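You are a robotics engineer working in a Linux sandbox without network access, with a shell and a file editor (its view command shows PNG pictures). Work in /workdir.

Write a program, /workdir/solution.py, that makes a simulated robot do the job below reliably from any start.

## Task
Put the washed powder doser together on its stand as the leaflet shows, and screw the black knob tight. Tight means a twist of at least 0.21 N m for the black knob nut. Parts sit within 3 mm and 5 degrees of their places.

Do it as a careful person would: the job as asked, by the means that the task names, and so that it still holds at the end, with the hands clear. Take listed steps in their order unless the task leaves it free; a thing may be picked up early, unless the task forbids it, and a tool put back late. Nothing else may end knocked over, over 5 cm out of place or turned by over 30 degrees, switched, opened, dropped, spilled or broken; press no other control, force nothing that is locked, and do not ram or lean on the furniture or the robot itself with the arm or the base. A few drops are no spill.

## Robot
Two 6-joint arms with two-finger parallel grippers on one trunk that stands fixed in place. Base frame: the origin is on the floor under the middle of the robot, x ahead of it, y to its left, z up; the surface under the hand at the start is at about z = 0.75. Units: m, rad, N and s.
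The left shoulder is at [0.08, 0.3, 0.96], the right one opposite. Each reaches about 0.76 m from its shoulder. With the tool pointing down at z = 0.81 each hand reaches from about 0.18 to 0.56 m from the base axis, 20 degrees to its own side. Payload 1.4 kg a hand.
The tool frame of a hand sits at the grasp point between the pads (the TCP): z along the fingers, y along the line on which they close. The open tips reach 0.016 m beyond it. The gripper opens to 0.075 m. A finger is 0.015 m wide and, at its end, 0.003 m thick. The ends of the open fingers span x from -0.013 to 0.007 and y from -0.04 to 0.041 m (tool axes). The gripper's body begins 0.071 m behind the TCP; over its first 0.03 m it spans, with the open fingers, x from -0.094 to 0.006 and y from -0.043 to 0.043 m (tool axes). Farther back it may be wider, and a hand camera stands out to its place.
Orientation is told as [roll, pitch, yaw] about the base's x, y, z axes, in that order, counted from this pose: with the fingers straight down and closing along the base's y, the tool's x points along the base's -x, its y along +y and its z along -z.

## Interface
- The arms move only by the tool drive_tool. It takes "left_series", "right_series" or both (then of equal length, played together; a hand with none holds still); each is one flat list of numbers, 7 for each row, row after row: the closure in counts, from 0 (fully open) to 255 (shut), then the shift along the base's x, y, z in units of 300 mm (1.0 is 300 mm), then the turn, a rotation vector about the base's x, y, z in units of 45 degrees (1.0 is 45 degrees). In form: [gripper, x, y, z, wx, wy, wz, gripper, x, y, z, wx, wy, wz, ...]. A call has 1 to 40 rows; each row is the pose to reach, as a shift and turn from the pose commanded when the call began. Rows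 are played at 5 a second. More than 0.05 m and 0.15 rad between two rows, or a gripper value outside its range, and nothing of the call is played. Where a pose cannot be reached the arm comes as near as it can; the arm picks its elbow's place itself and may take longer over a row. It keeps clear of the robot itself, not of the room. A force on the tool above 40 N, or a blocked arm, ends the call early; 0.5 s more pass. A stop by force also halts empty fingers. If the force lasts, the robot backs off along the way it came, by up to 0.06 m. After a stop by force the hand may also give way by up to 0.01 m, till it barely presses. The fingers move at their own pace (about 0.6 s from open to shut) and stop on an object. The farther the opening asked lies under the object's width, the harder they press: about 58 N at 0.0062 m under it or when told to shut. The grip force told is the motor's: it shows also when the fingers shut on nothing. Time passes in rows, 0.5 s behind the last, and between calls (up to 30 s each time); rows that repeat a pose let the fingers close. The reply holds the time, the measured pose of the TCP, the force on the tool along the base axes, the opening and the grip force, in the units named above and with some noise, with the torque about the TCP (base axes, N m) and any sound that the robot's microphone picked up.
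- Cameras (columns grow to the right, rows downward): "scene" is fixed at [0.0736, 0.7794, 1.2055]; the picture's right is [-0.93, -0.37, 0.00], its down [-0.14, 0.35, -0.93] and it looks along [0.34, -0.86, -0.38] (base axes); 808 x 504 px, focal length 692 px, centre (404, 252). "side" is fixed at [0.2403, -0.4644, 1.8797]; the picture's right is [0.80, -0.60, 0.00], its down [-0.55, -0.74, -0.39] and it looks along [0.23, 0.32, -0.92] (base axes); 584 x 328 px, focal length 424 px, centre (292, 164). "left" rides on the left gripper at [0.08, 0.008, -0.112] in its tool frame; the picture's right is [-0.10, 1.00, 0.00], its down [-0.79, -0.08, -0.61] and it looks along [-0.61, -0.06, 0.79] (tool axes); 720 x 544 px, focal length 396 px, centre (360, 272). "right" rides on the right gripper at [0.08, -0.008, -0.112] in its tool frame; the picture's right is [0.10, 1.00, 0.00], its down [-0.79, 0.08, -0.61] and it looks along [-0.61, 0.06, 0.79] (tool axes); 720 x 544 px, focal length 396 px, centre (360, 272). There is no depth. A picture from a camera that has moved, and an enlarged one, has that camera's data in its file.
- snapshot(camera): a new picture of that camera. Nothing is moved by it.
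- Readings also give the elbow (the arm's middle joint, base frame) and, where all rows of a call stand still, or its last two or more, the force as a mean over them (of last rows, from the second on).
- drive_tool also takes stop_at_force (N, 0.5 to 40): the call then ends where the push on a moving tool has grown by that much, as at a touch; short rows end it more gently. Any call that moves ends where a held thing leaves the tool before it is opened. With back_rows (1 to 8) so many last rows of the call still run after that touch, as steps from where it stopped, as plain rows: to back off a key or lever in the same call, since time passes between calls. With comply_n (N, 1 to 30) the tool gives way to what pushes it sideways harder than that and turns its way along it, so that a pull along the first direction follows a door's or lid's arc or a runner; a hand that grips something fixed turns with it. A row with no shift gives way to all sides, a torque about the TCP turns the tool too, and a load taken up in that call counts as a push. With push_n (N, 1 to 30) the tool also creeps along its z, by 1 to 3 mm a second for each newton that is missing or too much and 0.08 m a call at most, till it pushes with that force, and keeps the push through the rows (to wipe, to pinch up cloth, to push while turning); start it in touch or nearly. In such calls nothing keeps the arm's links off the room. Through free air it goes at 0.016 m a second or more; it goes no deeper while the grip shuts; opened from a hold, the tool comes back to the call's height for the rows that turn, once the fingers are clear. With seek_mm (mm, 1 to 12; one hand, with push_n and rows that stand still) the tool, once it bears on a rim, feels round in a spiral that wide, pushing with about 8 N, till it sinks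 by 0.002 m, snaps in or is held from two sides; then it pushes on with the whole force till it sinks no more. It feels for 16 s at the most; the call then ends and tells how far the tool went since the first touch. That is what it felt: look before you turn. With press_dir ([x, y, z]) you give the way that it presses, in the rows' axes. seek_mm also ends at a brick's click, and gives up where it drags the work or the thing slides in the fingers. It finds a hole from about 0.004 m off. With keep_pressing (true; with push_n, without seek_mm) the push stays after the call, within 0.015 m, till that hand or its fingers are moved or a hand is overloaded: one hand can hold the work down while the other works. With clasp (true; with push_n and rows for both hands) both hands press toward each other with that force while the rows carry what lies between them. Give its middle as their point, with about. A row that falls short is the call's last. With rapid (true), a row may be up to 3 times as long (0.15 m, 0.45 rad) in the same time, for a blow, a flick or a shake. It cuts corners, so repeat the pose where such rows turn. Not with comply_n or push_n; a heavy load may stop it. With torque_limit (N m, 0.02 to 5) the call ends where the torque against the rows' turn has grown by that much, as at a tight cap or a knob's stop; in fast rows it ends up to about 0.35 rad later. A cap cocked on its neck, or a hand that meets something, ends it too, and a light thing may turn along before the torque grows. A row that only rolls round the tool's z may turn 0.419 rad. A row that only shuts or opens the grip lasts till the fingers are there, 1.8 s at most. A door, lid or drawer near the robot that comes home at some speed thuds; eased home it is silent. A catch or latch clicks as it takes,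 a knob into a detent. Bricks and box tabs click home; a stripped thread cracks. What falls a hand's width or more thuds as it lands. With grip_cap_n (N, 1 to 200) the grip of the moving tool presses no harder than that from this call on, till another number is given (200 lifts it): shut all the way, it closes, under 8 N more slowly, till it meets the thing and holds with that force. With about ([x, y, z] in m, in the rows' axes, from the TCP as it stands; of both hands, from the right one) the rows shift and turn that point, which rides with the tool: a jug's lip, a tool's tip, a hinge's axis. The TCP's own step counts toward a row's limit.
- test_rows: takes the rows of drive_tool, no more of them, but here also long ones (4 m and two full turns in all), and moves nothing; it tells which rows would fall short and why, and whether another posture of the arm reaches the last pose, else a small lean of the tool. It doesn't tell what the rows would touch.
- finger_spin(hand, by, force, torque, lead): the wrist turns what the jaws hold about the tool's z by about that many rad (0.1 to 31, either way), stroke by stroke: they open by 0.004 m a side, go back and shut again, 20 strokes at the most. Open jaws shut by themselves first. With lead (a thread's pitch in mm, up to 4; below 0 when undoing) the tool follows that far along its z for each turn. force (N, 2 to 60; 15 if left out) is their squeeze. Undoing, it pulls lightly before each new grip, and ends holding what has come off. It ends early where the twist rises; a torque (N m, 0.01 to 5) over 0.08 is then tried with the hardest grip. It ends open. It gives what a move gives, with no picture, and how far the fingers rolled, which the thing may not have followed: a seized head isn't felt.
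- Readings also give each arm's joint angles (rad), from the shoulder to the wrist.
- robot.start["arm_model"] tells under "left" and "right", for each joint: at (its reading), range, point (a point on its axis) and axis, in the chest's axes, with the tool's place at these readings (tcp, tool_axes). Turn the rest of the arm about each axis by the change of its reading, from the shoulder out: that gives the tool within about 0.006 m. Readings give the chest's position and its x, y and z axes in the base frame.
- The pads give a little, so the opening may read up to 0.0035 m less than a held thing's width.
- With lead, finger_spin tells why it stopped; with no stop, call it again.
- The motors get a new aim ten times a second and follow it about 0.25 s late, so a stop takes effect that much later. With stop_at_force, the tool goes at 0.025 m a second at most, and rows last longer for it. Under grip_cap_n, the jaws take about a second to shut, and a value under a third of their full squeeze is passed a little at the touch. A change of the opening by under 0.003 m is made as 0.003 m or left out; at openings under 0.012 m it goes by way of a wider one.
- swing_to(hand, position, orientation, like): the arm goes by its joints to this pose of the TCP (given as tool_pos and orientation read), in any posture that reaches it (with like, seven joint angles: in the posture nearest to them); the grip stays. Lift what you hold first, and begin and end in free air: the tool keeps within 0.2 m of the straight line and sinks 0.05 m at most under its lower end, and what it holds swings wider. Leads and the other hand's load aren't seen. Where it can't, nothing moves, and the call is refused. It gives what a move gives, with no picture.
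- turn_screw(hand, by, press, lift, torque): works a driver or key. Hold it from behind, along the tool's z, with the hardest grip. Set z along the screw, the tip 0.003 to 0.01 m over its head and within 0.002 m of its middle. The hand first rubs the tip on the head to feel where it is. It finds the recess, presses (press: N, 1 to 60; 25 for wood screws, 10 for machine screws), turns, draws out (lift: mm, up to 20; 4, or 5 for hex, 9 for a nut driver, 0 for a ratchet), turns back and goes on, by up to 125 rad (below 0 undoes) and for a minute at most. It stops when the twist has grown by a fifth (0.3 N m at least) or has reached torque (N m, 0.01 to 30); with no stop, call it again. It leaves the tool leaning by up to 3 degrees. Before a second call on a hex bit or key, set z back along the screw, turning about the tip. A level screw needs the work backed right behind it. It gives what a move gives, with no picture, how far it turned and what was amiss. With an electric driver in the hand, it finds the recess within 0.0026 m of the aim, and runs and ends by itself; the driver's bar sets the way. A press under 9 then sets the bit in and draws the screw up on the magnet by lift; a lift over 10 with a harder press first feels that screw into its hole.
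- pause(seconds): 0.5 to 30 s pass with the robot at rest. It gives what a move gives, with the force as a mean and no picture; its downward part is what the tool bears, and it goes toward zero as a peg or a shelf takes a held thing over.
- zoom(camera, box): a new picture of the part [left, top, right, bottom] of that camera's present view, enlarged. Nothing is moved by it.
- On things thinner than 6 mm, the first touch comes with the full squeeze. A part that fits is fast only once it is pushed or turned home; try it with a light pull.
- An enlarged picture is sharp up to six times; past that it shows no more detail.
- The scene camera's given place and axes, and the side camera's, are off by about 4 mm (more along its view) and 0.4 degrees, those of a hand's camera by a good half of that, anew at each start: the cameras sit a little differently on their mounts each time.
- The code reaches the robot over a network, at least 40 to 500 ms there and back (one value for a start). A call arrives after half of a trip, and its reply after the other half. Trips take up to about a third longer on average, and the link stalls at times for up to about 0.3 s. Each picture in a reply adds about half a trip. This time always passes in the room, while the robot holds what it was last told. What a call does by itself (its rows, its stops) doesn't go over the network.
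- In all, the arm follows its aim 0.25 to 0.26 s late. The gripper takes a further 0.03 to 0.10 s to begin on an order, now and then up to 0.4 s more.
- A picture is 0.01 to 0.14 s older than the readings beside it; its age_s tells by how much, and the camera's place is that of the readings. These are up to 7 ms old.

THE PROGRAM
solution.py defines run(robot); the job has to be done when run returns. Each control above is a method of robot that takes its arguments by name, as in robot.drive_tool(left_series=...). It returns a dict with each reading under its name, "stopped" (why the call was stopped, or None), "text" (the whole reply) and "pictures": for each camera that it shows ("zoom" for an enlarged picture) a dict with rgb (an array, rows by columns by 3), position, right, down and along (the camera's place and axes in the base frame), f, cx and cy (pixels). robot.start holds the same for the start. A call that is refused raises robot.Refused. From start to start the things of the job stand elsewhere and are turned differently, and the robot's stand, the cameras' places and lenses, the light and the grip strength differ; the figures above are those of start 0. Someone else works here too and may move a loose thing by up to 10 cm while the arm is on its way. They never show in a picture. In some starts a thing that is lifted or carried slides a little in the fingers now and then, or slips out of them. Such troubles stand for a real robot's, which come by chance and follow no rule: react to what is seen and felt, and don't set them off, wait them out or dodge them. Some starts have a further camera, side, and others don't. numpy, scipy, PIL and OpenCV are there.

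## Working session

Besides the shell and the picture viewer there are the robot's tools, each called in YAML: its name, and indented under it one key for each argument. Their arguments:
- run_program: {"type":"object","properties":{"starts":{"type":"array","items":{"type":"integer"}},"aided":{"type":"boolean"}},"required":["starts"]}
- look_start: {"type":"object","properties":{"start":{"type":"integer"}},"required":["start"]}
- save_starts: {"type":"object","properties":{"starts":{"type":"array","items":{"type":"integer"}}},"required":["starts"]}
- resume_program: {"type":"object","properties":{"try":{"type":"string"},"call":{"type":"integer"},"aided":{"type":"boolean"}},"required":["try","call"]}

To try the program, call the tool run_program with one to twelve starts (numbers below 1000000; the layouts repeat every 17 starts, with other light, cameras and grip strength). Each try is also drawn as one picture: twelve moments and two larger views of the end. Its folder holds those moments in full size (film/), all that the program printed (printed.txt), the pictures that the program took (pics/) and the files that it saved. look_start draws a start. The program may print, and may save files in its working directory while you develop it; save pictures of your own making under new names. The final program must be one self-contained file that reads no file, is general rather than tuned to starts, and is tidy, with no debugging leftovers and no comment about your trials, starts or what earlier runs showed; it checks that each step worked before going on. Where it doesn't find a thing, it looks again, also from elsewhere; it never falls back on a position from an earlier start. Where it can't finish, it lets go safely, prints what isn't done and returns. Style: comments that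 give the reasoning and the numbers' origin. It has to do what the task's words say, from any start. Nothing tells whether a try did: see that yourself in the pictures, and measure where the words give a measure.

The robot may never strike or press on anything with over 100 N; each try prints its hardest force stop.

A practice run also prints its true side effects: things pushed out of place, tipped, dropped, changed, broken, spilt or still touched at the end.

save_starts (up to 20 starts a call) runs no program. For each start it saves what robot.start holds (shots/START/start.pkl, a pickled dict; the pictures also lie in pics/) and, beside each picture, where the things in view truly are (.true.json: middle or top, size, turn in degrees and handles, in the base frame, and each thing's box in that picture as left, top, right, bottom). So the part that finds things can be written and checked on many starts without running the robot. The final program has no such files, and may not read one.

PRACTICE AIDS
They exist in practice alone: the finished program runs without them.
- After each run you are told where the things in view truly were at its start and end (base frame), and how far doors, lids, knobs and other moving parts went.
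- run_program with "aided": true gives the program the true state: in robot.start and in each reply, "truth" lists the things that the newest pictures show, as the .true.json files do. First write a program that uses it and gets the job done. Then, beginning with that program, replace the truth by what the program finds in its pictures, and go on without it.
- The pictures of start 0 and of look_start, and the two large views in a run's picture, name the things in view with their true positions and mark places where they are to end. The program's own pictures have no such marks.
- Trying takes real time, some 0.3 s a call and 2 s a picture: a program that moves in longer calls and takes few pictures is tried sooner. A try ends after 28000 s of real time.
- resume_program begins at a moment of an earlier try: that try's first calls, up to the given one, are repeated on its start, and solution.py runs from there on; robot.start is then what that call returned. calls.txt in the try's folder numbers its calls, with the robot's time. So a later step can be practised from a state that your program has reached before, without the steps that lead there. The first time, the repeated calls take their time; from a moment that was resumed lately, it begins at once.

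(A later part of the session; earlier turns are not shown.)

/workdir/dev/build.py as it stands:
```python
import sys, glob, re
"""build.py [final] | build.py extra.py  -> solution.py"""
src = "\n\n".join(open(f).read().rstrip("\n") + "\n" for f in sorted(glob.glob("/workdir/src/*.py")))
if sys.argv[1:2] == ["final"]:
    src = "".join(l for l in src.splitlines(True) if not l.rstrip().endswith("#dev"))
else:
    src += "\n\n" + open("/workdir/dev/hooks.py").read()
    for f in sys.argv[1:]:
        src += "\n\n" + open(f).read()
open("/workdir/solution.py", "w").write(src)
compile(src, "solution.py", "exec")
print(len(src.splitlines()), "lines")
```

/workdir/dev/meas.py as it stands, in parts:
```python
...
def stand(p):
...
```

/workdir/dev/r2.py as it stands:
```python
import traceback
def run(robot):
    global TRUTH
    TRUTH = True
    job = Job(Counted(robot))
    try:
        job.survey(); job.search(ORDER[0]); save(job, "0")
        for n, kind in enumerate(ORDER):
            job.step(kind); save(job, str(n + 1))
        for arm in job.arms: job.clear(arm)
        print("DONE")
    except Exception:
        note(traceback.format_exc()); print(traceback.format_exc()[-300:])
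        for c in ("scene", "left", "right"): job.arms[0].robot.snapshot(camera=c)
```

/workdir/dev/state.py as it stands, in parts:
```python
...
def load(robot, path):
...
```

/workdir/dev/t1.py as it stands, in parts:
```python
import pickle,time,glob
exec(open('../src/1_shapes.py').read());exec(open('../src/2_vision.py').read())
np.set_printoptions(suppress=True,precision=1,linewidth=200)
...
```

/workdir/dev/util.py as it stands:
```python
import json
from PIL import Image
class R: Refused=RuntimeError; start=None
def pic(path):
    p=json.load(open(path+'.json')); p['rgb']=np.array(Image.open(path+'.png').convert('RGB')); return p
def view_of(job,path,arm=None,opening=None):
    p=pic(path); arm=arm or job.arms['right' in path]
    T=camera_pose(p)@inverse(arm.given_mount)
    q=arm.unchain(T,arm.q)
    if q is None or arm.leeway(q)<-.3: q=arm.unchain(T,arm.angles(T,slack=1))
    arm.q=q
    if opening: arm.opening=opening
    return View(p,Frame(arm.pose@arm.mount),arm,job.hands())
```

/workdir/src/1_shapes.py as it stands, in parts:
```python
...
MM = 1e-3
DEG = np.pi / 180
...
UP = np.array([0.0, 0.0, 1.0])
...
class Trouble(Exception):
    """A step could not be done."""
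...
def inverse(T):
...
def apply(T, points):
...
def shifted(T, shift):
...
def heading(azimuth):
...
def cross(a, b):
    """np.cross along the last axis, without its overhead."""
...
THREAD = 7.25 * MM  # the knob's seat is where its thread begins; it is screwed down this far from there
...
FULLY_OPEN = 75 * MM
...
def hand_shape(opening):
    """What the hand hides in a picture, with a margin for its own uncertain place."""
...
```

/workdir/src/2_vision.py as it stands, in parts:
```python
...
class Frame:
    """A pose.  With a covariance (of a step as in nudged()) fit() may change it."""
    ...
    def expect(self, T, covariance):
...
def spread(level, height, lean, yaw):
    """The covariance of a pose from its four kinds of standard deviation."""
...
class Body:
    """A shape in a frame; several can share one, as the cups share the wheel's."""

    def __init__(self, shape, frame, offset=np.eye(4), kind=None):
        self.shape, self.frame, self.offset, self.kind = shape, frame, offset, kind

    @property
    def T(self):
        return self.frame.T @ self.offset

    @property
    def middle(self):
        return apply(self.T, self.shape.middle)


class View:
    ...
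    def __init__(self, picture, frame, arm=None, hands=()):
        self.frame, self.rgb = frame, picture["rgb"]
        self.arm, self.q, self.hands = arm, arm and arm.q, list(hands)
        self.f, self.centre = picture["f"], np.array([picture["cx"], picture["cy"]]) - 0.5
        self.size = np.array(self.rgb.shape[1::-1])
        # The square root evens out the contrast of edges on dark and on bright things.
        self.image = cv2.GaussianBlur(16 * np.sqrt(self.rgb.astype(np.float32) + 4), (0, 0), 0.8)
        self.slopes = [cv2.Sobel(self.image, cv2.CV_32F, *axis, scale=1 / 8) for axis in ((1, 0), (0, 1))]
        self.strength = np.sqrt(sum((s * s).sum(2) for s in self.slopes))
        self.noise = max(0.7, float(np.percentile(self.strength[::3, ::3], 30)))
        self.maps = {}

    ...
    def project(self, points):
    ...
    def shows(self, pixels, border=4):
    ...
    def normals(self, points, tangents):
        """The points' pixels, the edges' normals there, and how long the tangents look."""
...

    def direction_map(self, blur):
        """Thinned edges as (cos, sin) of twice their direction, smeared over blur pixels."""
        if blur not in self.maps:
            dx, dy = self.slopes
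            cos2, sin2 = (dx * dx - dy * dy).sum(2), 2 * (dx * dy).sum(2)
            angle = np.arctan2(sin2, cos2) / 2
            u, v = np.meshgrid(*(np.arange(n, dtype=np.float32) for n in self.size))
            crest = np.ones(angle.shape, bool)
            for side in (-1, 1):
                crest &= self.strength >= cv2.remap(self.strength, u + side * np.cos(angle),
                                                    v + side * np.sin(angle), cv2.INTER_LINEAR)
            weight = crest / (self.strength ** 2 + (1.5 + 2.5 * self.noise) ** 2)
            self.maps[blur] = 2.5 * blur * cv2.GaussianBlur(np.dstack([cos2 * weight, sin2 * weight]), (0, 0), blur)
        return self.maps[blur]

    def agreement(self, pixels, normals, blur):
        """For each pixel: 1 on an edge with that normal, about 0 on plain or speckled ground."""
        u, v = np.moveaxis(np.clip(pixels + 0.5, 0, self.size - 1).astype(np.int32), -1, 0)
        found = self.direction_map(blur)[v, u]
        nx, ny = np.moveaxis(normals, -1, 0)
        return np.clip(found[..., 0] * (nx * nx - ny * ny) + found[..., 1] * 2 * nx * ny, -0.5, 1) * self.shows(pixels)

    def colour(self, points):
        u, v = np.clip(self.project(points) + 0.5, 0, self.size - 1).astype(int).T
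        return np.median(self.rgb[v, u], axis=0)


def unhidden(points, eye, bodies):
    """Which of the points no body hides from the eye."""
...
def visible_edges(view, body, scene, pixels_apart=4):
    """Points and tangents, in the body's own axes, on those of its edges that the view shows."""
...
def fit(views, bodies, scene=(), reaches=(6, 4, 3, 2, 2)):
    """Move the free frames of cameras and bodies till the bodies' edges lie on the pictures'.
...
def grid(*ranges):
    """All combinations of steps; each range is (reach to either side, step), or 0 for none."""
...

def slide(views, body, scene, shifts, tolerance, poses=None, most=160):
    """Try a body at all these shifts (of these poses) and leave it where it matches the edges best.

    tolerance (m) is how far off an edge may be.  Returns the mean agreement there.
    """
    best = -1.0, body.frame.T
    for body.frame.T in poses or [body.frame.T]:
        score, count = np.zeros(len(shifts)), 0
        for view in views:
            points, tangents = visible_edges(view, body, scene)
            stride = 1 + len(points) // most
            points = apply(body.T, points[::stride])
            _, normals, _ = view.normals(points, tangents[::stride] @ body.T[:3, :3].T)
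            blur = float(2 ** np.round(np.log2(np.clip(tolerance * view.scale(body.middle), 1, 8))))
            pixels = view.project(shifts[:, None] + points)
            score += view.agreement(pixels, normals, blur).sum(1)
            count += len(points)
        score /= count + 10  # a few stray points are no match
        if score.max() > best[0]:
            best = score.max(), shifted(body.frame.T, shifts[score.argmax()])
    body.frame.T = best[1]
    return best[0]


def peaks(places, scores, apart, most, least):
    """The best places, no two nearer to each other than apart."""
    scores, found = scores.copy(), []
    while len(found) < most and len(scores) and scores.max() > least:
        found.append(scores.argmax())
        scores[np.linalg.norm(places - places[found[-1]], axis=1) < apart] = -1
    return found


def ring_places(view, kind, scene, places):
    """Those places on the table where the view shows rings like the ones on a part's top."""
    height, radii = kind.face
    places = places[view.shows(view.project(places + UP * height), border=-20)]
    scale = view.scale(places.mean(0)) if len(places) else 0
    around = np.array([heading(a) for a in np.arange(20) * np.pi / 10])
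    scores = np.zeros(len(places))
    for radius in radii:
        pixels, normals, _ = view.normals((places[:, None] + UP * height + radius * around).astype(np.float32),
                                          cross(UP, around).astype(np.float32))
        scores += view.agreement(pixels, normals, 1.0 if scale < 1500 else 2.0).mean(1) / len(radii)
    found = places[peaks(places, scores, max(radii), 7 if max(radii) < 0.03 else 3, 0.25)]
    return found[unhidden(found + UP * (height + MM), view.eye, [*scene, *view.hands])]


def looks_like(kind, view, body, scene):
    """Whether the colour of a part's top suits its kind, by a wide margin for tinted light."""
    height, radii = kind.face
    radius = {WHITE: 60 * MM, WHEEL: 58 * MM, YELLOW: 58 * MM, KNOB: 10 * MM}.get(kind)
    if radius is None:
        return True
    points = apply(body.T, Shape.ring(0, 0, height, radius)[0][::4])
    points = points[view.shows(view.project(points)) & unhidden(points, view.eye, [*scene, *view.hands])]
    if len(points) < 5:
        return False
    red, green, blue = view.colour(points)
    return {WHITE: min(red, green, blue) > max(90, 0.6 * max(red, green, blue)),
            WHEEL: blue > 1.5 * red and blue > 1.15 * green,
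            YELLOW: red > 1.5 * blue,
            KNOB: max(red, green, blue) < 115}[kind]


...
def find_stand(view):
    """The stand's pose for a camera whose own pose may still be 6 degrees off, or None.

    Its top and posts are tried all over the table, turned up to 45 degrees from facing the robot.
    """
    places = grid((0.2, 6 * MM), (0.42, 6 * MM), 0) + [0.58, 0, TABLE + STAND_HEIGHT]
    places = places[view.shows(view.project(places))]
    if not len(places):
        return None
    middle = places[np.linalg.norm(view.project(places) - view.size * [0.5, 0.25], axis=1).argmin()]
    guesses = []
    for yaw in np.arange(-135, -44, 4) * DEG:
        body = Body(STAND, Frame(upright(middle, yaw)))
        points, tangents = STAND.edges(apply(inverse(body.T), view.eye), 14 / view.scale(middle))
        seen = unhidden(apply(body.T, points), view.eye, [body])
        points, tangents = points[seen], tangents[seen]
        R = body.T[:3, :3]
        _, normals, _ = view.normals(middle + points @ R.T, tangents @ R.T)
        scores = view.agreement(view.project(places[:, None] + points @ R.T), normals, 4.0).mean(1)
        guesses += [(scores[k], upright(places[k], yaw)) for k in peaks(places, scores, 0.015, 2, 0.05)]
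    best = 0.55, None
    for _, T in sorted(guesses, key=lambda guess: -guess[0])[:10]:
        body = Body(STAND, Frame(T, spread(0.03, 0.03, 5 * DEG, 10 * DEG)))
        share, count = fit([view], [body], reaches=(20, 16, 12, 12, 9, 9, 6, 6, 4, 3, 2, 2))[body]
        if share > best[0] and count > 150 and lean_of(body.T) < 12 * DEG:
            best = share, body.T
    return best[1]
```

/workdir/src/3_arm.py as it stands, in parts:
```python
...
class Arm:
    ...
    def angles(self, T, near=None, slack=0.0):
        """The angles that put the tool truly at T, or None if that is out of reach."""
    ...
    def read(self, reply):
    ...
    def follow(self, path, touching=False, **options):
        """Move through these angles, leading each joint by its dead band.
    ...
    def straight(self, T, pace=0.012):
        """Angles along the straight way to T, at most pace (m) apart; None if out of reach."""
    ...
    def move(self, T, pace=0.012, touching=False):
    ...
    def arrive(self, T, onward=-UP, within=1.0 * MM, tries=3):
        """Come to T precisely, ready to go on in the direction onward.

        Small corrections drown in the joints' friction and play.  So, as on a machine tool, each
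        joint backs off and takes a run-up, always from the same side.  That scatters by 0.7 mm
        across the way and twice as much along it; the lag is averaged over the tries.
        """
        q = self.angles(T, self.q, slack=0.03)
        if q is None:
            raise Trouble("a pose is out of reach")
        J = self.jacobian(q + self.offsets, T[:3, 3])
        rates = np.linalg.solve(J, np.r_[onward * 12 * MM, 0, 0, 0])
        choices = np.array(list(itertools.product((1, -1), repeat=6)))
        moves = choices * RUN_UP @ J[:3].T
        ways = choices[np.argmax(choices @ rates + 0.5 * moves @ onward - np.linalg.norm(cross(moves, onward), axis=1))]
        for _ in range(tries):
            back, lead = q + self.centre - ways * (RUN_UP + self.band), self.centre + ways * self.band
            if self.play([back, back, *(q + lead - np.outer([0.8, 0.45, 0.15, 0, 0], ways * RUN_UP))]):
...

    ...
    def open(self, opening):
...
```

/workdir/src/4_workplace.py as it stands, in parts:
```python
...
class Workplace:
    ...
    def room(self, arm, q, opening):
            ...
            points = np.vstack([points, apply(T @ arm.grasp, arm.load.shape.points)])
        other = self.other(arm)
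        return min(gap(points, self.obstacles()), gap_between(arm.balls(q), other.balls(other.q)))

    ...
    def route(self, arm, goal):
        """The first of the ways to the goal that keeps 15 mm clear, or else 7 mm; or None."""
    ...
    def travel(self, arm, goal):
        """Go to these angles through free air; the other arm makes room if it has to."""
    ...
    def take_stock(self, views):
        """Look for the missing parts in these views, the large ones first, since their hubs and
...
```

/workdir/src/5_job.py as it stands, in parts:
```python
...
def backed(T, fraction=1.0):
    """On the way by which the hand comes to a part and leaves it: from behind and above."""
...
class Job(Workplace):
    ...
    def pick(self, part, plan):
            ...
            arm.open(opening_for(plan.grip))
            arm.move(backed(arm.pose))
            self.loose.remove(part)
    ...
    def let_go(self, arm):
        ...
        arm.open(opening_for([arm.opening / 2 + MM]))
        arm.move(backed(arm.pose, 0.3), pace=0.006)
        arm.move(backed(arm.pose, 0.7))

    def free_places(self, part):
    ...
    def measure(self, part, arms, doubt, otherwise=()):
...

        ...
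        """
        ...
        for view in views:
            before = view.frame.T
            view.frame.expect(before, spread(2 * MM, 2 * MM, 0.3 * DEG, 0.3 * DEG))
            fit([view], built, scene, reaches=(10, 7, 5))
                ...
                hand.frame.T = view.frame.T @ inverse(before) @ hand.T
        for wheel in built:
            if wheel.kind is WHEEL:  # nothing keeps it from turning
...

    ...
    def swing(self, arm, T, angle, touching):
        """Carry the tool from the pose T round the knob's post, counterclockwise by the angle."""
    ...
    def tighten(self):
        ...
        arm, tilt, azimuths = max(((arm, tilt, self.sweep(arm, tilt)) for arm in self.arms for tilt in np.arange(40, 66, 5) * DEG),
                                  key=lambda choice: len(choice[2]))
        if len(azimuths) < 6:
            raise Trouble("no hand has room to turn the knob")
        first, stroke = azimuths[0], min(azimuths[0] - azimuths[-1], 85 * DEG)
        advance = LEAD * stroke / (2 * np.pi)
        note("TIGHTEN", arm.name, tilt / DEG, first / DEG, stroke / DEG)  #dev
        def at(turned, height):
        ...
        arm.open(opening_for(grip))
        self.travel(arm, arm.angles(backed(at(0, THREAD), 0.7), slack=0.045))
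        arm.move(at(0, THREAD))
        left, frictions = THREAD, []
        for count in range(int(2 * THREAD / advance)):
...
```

```bash
cd /workdir; cp -r src /tmp/src_015; python3 - <<'EOF'
def sub(path, old, new):
    s=open(path).read(); assert s.count(old)==1, (path, old, s.count(old)); open(path,'w').write(s.replace(old,new))
def cut(path, start, end, new):
    s=open(path).read(); a=s.index(start); b=s.index(end,a); open(path,'w').write(s[:a]+new+s[b:])
V='src/2_vision.py'; W='src/4_workplace.py'; J='src/5_job.py'; A='src/3_arm.py'
cut(V,'    def agreement(self','    def colour(self','''    def agreement(self, points, tangents, shifts, blur):
        """For each shift of these edge points, how many of them lie on edges of their direction.

        Plain or speckled ground counts about nothing.
        """
        _, (nx, ny), _ = (x.T for x in self.normals(points + shifts.mean(0), tangents))
        wanted = np.c_[nx * nx - ny * ny, 2 * nx * ny].astype(np.float32)
        points, shifts = (np.float32(x @ self.frame.T[:3, :3]) for x in (points - self.eye, shifts))
        counts = []
        for some in np.array_split(shifts, 1 + len(shifts) // 500):
            x, y, z = (some[:, k, None] + points[:, k] for k in range(3))
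            scale = np.float32(self.f) / np.maximum(z, np.float32(MM))
            found = cv2.remap(self.direction_map(blur), x * scale + np.float32(self.centre[0]),
                              y * scale + np.float32(self.centre[1]), cv2.INTER_NEAREST)
            counts.append(np.clip(found[..., 0] * wanted[:, 0] + found[..., 1] * wanted[:, 1], -0.5, 1).sum(1))
        return np.concatenate(counts)

''')
cut(V,'def slide(views','def peaks(','''def matches(views, bodies, scene, shifts, tolerance, most=160):
    """For each shift of the bodies, the share of their edges that the pictures bear out.

    tolerance (m) is how far off an edge may be; most is how many points to use in a view.
    """
    hits, count = np.zeros(len(shifts)), 10  # a few stray points are no match
    for view in views:
        edges = [(body.T, *visible_edges(view, body, scene)) for body in bodies]
        points = np.vstack([apply(T, points) for T, points, _ in edges])
        tangents = np.vstack([tangents @ T[:3, :3].T for T, _, tangents in edges])
        if len(points):
            stride = 1 + len(points) // most
            blur = float(2 ** np.round(np.log2(np.clip(tolerance * view.scale(points.mean(0)), 1, 8))))
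            hits += view.agreement(points[::stride], tangents[::stride], shifts, blur)
            count += len(points[::stride])
    return hits / count


def slide(views, body, scene, shifts, tolerance, poses=None, most=160):
    """Try a body at all these shifts (of these poses) and leave it where it matches best."""
    best = -1.0, body.frame.T
    for body.frame.T in poses or [body.frame.T]:
        scores = matches(views, [body], scene, shifts, tolerance, most)
        if scores.max() > best[0]:
            best = scores.max(), shifted(body.frame.T, shifts[scores.argmax()])
    body.frame.T = best[1]
    return best[0]


def register(view, bodies, scene):
    """Correct the pose of a view's camera, up to a centimetre off, by bodies whose places are known."""
    before, shifts = view.frame.T, grid(*[(10 * MM, 1.5 * MM)] * 3)
    best = shifts[matches([view], bodies, scene, shifts, 1.2 * MM, most=500).argmax()]
    view.frame.expect(before, spread(3 * MM, 3 * MM, 0.4 * DEG, 0.4 * DEG))
    view.frame.T = shifted(before, -best)
    fit([view], bodies, scene, reaches=(8, 6, 4))
    for hand in view.hands:  # they are known relative to the camera
        hand.frame.T = view.frame.T @ inverse(before) @ hand.T


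def tiles(places, size=0.06):
    """The places in groups over each of which a thing looks about the same."""
    cells = np.floor(places[:, :2] / size) @ [1000, 1]
    order = np.argsort(cells, kind="stable")
    return np.split(places[order], np.flatnonzero(np.diff(cells[order])) + 1) if len(places) else []


''')
cut(V,'def ring_places(','def looks_like(','''def ring_places(view, kind, scene, places):
    """Those places on the table where the view shows rings like the ones on a part's top."""
    height, radii = kind.face
    groups = tiles(places[view.shows(view.project(places + UP * height), border=-20)])
    if not groups:
        return []
    around = np.array([heading(a) for a in np.arange(20) * np.pi / 10])
    points = np.vstack([UP * height + radius * around for radius in radii])
    tangents = np.tile(cross(UP, around), (len(radii), 1))
    places = np.vstack(groups)
    blur = 1.0 if view.scale(places.mean(0)) < 1500 else 2.0
    scores = np.concatenate([view.agreement(points, tangents, group, blur) for group in groups]) / len(points)
    found = places[peaks(places, scores, max(radii), 7 if max(radii) < 0.03 else 3, 0.25)]
    return found[unhidden(found + UP * (height + MM), view.eye, [*scene, *view.hands])]


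''')
cut(V,'''        points, tangents = points[seen], tangents[seen]''','''        guesses +=''','''        R = body.T[:3, :3]
        scores = view.agreement(middle + points[seen] @ R.T, tangents[seen] @ R.T, places - middle, 4.0) / seen.sum()
''')
sub(V,'''    def agreement(self, points, tangents, shifts, blur):''','''    def agreement(self, points, tangents, shifts, blur):''')
sub(V,'''        self.slopes = [cv2.Sobel(self.image, cv2.CV_32F, *axis, scale=1 / 8) for axis in ((1, 0), (0, 1))]
        self.strength = np.sqrt(sum((s * s).sum(2) for s in self.slopes))
''','''        dx, dy = (cv2.Sobel(self.image, cv2.CV_32F, *axis, scale=1 / 8) for axis in ((1, 0), (0, 1)))
        self.strength = np.sqrt((dx * dx + dy * dy).sum(2))
        self.doubled = (dx * dx - dy * dy).sum(2), 2 * (dx * dy).sum(2)  # of twice the slope's direction
''')
sub(V,'''            dx, dy = self.slopes
            cos2, sin2 = (dx * dx - dy * dy).sum(2), 2 * (dx * dy).sum(2)
''','''            cos2, sin2 = self.doubled
''')
cut(J,'''            before = view.frame.T
            view.frame.expect(before''','''        for wheel in built:''','''            register(view, built, scene)
''')
sub(A,'''        ways = choices[np.argmax(choices @ rates + 0.5 * moves @ onward - np.linalg.norm(cross(moves, onward), axis=1))]
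''','''        merits = choices @ rates + 0.5 * moves @ onward - np.linalg.norm(cross(moves, onward), axis=1)
        ways = self.last_way if self.arrivals and self.last_way.all() else choices[merits.argmax()]
''')
sub(W,'''        other = self.other(arm)
        path = self.route(arm, goal) if gap''','''        if goal is None:
            raise Trouble("a pose is out of reach")
        other = self.other(arm)
        path = self.route(arm, goal) if gap''')
sub(J,'''        arm.move(backed(arm.pose, 0.3), pace=0.006)
        arm.move(backed(arm.pose, 0.7))
''','''        self.withdraw(arm)

    def withdraw(self, arm):
        """Take the open hand off a part, the way it came or, at the end of its reach, any other."""
        T = arm.pose
        for away in (backed(T), shifted(T, UP * 35 * MM), shifted(T, -T[:3, 2] * 40 * MM), backed(T, 0.5)):
            path = arm.straight(away, pace=0.008)
            if path:
                return arm.follow(path)
''')
s=open(J).read().replace("arm.move(backed(arm.pose))","self.withdraw(arm)"); open(J,'w').write(s)
sub(J,'''key=lambda choice: len(choice[2]))''','''key=lambda choice: min(len(choice[2]), 26))''')
sub(J,'''        first, stroke = azimuths[0], min(azimuths[0] - azimuths[-1], 85 * DEG)
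''','''        stroke = min(azimuths[0] - azimuths[-1], 85 * DEG)
        first = (azimuths[0] + azimuths[-1] + stroke) / 2
''')
sub(J,'''        self.travel(arm, arm.angles(backed(at(0, THREAD), 0.7), slack=0.045))
        arm.move(at(0, THREAD))
''','''        self.travel(arm, arm.angles(backed(at(stroke / 2, THREAD), 0.7), slack=0.045))
        arm.move(at(stroke / 2, THREAD))
        self.swing(arm, at(stroke / 2, THREAD), stroke / 2, touching=False)
''')
EOF
cd dev; cat > t13.py <<'EOF'
# survey offline on the runs' pictures
import sys, resource
src=sys.argv[1]
import os,glob
os.environ["OFFLINE"]="1"
for _f in sorted(glob.glob(src+"/*.py"))+["/workdir/dev/hooks.py"]: exec(compile(open(_f).read(),_f,"exec"))
exec(open('state.py').read()); exec(open('util.py').read())
def note(*a): pass
for d in sorted(glob.glob('/workdir/runs/01[35]_start*')):
    if not os.path.exists(d+'/state_0.pkl'): continue
    job=load(R,d+'/state_0.pkl'); old=job.loose; job.loose=[]
    P=[p[:-4] for p in sorted(glob.glob(d+'/pics/*.png')) if not '/000_' in p][:12]
    t=time.time(); views=[]
    for p in P:
        v=view_of(job,p); v.hands=[Body(hand_shape(FULLY_OPEN),Frame(v.arm.pose))]; views.append(v)
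    st=[find_stand(v) for v in (views[0],views[6])]; t1=time.time()
    job.take_stock(views)
    err=[min([np.linalg.norm(b.T[:2,3]-o.T[:2,3])*1000 for b in job.loose if b.kind is o.kind],default=999) for o in old]
    print(d[-11:],[None if s is None else round(np.linalg.norm(s[:3,3]-job.stand.T[:3,3])*1000) for s in st],len(job.loose),np.round(err),'%.0fs %.0fs'%(t1-t,time.time()-t1),resource.getrusage(0).ru_maxrss//1024,'MB',flush=True)
EOF
python3 t13.py /workdir/src
```

```text
/013_start1 [3, 4] 9 [1.0 0.0 0.0 0.0 2.0 0.0 0.0 2.0 1.0] 2s 12s 345 MB
/013_start2 [6, 2] 9 [0.0 0.0 0.0 0.0 0.0 0.0 0.0 2.0 5.0] 2s 13s 359 MB
/013_start3 [3, 1] 9 [0.0 0.0 0.0 1.0 0.0 0.0 0.0 0.0 0.0] 2s 13s 365 MB
/013_start4 [2, 4] 9 [1.0 0.0 0.0 0.0 0.0 0.0 0.0 0.0 0.0] 2s 12s 367 MB
/013_start5 [3, 2] 9 [0.0 0.0 0.0 0.0 0.0 0.0 0.0 0.0 0.0] 2s 13s 367 MB
/013_start7 [2, 4] 9 [0.0 0.0 0.0 0.0 0.0 0.0 0.0 0.0 0.0] 2s 11s 372 MB
015_start13 [4, 5] 9 [0.0 0.0 0.0 4.0 0.0 0.0 0.0 1.0 0.0] 2s 11s 372 MB
015_start14 [3, 4] 9 [0.0 0.0 0.0 0.0 0.0 0.0 0.0 0.0 0.0] 2s 12s 372 MB
015_start15 [4, 2] 9 [0.0 0.0 0.0 0.0 0.0 2.0 0.0 0.0 0.0] 2s 11s 375 MB
015_start19 [5, 1] 9 [0.0 0.0 0.0 0.0 0.0 0.0 0.0 0.0 0.0] 2s 12s 375 MB
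/015_start6 [4, 1] 9 [0.0 0.0 0.0 0.0 0.0 0.0 0.0 0.0 3.0] 2s 12s 377 MB
/015_start9 [2, 2] 9 [0.0 0.0 0.0 0.0 1.0 0.0 0.0 0.0 0.0] 2s 10s 377 MB
```

```bash
cd /workdir; python3 - <<'EOF'
def sub(path, old, new):
    s=open(path).read(); assert s.count(old)==1, (path, old, s.count(old)); open(path,'w').write(s.replace(old,new))
def cut(path, start, end, new):
    s=open(path).read(); a=s.index(start); b=s.index(end,a); open(path,'w').write(s[:a]+new+s[b:])
V='src/2_vision.py'
cut(V,'        dx, dy = (cv2.Sobel','    @property\n    def eye','''        dx, dy = (cv2.Sobel(self.image, cv2.CV_32F, *axis, scale=1 / 8) for axis in ((1, 0), (0, 1)))
        strength = np.sqrt((dx * dx + dy * dy).sum(2))
        self.noise = max(0.7, float(np.percentile(strength[::3, ::3], 30)))
        # The edges, thinned to their crests, as the cosine and sine of twice their direction.
        cos2, sin2 = (dx * dx - dy * dy).sum(2), 2 * (dx * dy).sum(2)
        angle = np.arctan2(sin2, cos2) / 2
        u, v = np.meshgrid(*(np.arange(n, dtype=np.float32) for n in self.size))
        weight = 1 / (strength ** 2 + (1.5 + 2.5 * self.noise) ** 2)
        for side in (-1, 1):
            weight *= strength >= cv2.remap(strength, u + side * np.cos(angle), v + side * np.sin(angle),
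                                            cv2.INTER_LINEAR)
        self.crests, self.maps = np.dstack([cos2 * weight, sin2 * weight]), {}

''')
cut(V,'    def direction_map(self','    def agreement(self','''    def direction_map(self, blur):
        """The crests smeared over blur pixels, in bytes: a clear edge comes to 50."""
        if blur not in self.maps:
            smeared = 50 * 2.5 * blur * cv2.GaussianBlur(self.crests, (0, 0), blur)
            self.maps[blur] = np.clip(smeared, -127, 127).round().astype(np.int8)
        return self.maps[blur]

''')
sub(V,"wanted = np.c_[nx * nx - ny * ny, 2 * nx * ny].astype(np.float32)","wanted = np.float32(np.c_[nx * nx - ny * ny, 2 * nx * ny] / 50)")
EOF
cd dev; python3 t13.py /workdir/src; cd ..; python3 dev/build.py dev/state.py dev/r2.py
```

```text
/013_start1 [3, 4] 9 [1.0 0.0 0.0 0.0 2.0 0.0 0.0 2.0 1.0] 2s 11s 262 MB
/013_start2 [6, 2] 9 [0.0 0.0 0.0 0.0 0.0 0.0 0.0 2.0 5.0] 2s 12s 283 MB
/013_start3 [3, 1] 9 [0.0 0.0 0.0 1.0 0.0 0.0 0.0 0.0 0.0] 2s 12s 285 MB
/013_start4 [2, 4] 9 [1.0 0.0 0.0 0.0 0.0 0.0 0.0 0.0 0.0] 2s 12s 289 MB
/013_start5 [3, 2] 9 [0.0 0.0 0.0 0.0 0.0 0.0 0.0 0.0 0.0] 2s 13s 292 MB
/013_start7 [2, 4] 9 [0.0 0.0 0.0 0.0 0.0 0.0 0.0 0.0 0.0] 2s 11s 296 MB
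015_start13 [4, 5] 9 [0.0 0.0 0.0 4.0 0.0 0.0 0.0 1.0 0.0] 2s 12s 297 MB
015_start14 [3, 4] 9 [0.0 0.0 0.0 0.0 0.0 0.0 0.0 0.0 0.0] 2s 13s 297 MB
015_start15 [4, 2] 9 [1.0 0.0 0.0 0.0 0.0 2.0 0.0 0.0 0.0] 2s 12s 297 MB
015_start19 [5, 1] 9 [0.0 0.0 0.0 0.0 0.0 0.0 0.0 0.0 0.0] 2s 12s 297 MB
/015_start6 [4, 1] 9 [0.0 0.0 0.0 0.0 0.0 0.0 0.0 0.0 3.0] 2s 12s 297 MB
/015_start9 [2, 2] 9 [0.0 0.0 0.0 0.0 1.0 0.0 0.0 0.0 0.0] 2s 11s 297 MB
1849 lines
```

```bash
cd /workdir && ls && wc -l src/*.py dev/*.py && cat dev/r2.py dev/build.py dev/state.py
```

```text
dev
pics
runs
shots
solution.py
src
start0
   348 src/1_shapes.py
   347 src/2_vision.py
   268 src/3_arm.py
   299 src/4_workplace.py
   497 src/5_job.py
    12 dev/a1.py
    24 dev/a2.py
    41 dev/a3.py
    26 dev/a4.py
     8 dev/a5.py
    12 dev/build.py
    16 dev/g1.py
    16 dev/g2.py
    25 dev/g3.py
    41 dev/hooks.py
    37 dev/kin0.py
    25 dev/m1.py
     7 dev/m2.py
   126 dev/meas.py
     7 dev/off.py
    14 dev/r1.py
    14 dev/r2.py
    32 dev/r3.py
    62 dev/r4.py
    11 dev/r5.py
    25 dev/r6.py
    25 dev/state.py
    16 dev/t1.py
     8 dev/t10.py
    10 dev/t11.py
    13 dev/t12.py
    19 dev/t13.py
    30 dev/t2.py
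    42 dev/t3.py
    21 dev/t4.py
    22 dev/t5.py
    16 dev/t6.py
    23 dev/t7.py
    13 dev/t8.py
    12 dev/t9.py
    13 dev/util.py
  2623 total
import traceback
def run(robot):
    global TRUTH
    TRUTH = True
    job = Job(Counted(robot))
    try:
        job.survey(); job.search(ORDER[0]); save(job, "0")
        for n, kind in enumerate(ORDER):
            job.step(kind); save(job, str(n + 1))
        for arm in job.arms: job.clear(arm)
        print("DONE")
    except Exception:
        note(traceback.format_exc()); print(traceback.format_exc()[-300:])
        for c in ("scene", "left", "right"): job.arms[0].robot.snapshot(camera=c)
import sys, glob, re
"""build.py [final] | build.py extra.py  -> solution.py"""
src = "\n\n".join(open(f).read().rstrip("\n") + "\n" for f in sorted(glob.glob("/workdir/src/*.py")))
if sys.argv[1:2] == ["final"]:
    src = "".join(l for l in src.splitlines(True) if not l.rstrip().endswith("#dev"))
else:
    src += "\n\n" + open("/workdir/dev/hooks.py").read()
    for f in sys.argv[1:]:
        src += "\n\n" + open(f).read()
open("/workdir/solution.py", "w").write(src)
compile(src, "solution.py", "exec")
print(len(src.splitlines()), "lines")
KINDS = {k.name: k for k in ORDER}
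def save(job, tag):
    wheel = next((b for b in job.fitted if b.kind is WHEEL), None)
    B = lambda b: b and (b.kind.name, b.frame.T, b.offset, bool(wheel and b is not wheel and b.frame is wheel.frame))
    D = dict(calls=CALLS[0], stand=job.stand.T, loose=[B(b) for b in job.loose], fitted=[B(b) for b in job.fitted],
             sight=[(job.arms.index(s[0]), *s[1:]) for s in job.sightings], start={k: v for k, v in job.arms[0].robot.start.items()},
             arms=[{k: (B(v) if k == "load" else v) for k, v in vars(a).items() if k not in ("robot", "lens")} for a in job.arms])
    D["start"] = dict(D["start"], pictures={k: v for k, v in D["start"]["pictures"].items() if k in ("left", "right")})
    pickle.dump(D, open("state_%s.pkl" % tag, "wb"))
    note("CHECKPOINT", tag, "call", CALLS[0])
def load(robot, path):
    D = pickle.load(open(path, "rb"))
    robot = Counted(robot); robot.start = D["start"]; CALLS[0] = D["calls"]
    job = Job(robot)
    def B(b):
        if not b: return b
        if len(b) == 2: return Body(KINDS[b[0]].shape, Frame(b[1]), kind=KINDS[b[0]])
        return Body(KINDS[b[0]].shape, next(x.frame for x in job.fitted if x.kind is WHEEL) if b[3] else Frame(b[1]), b[2], KINDS[b[0]])
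    job.stand = Body(STAND, Frame(D["stand"])); job.backdrop = Body(BACKDROP, job.stand.frame)
    job.loose = [B(b) for b in D["loose"]]
    for b in D["fitted"]: job.fitted.append(B(b))
    job.sightings = [(job.arms[s[0]], *s[1:]) for s in D["sight"]]
    for a, d in zip(job.arms, D["arms"]):
        vars(a).update(d); a.load = B(a.load)
    return job
```

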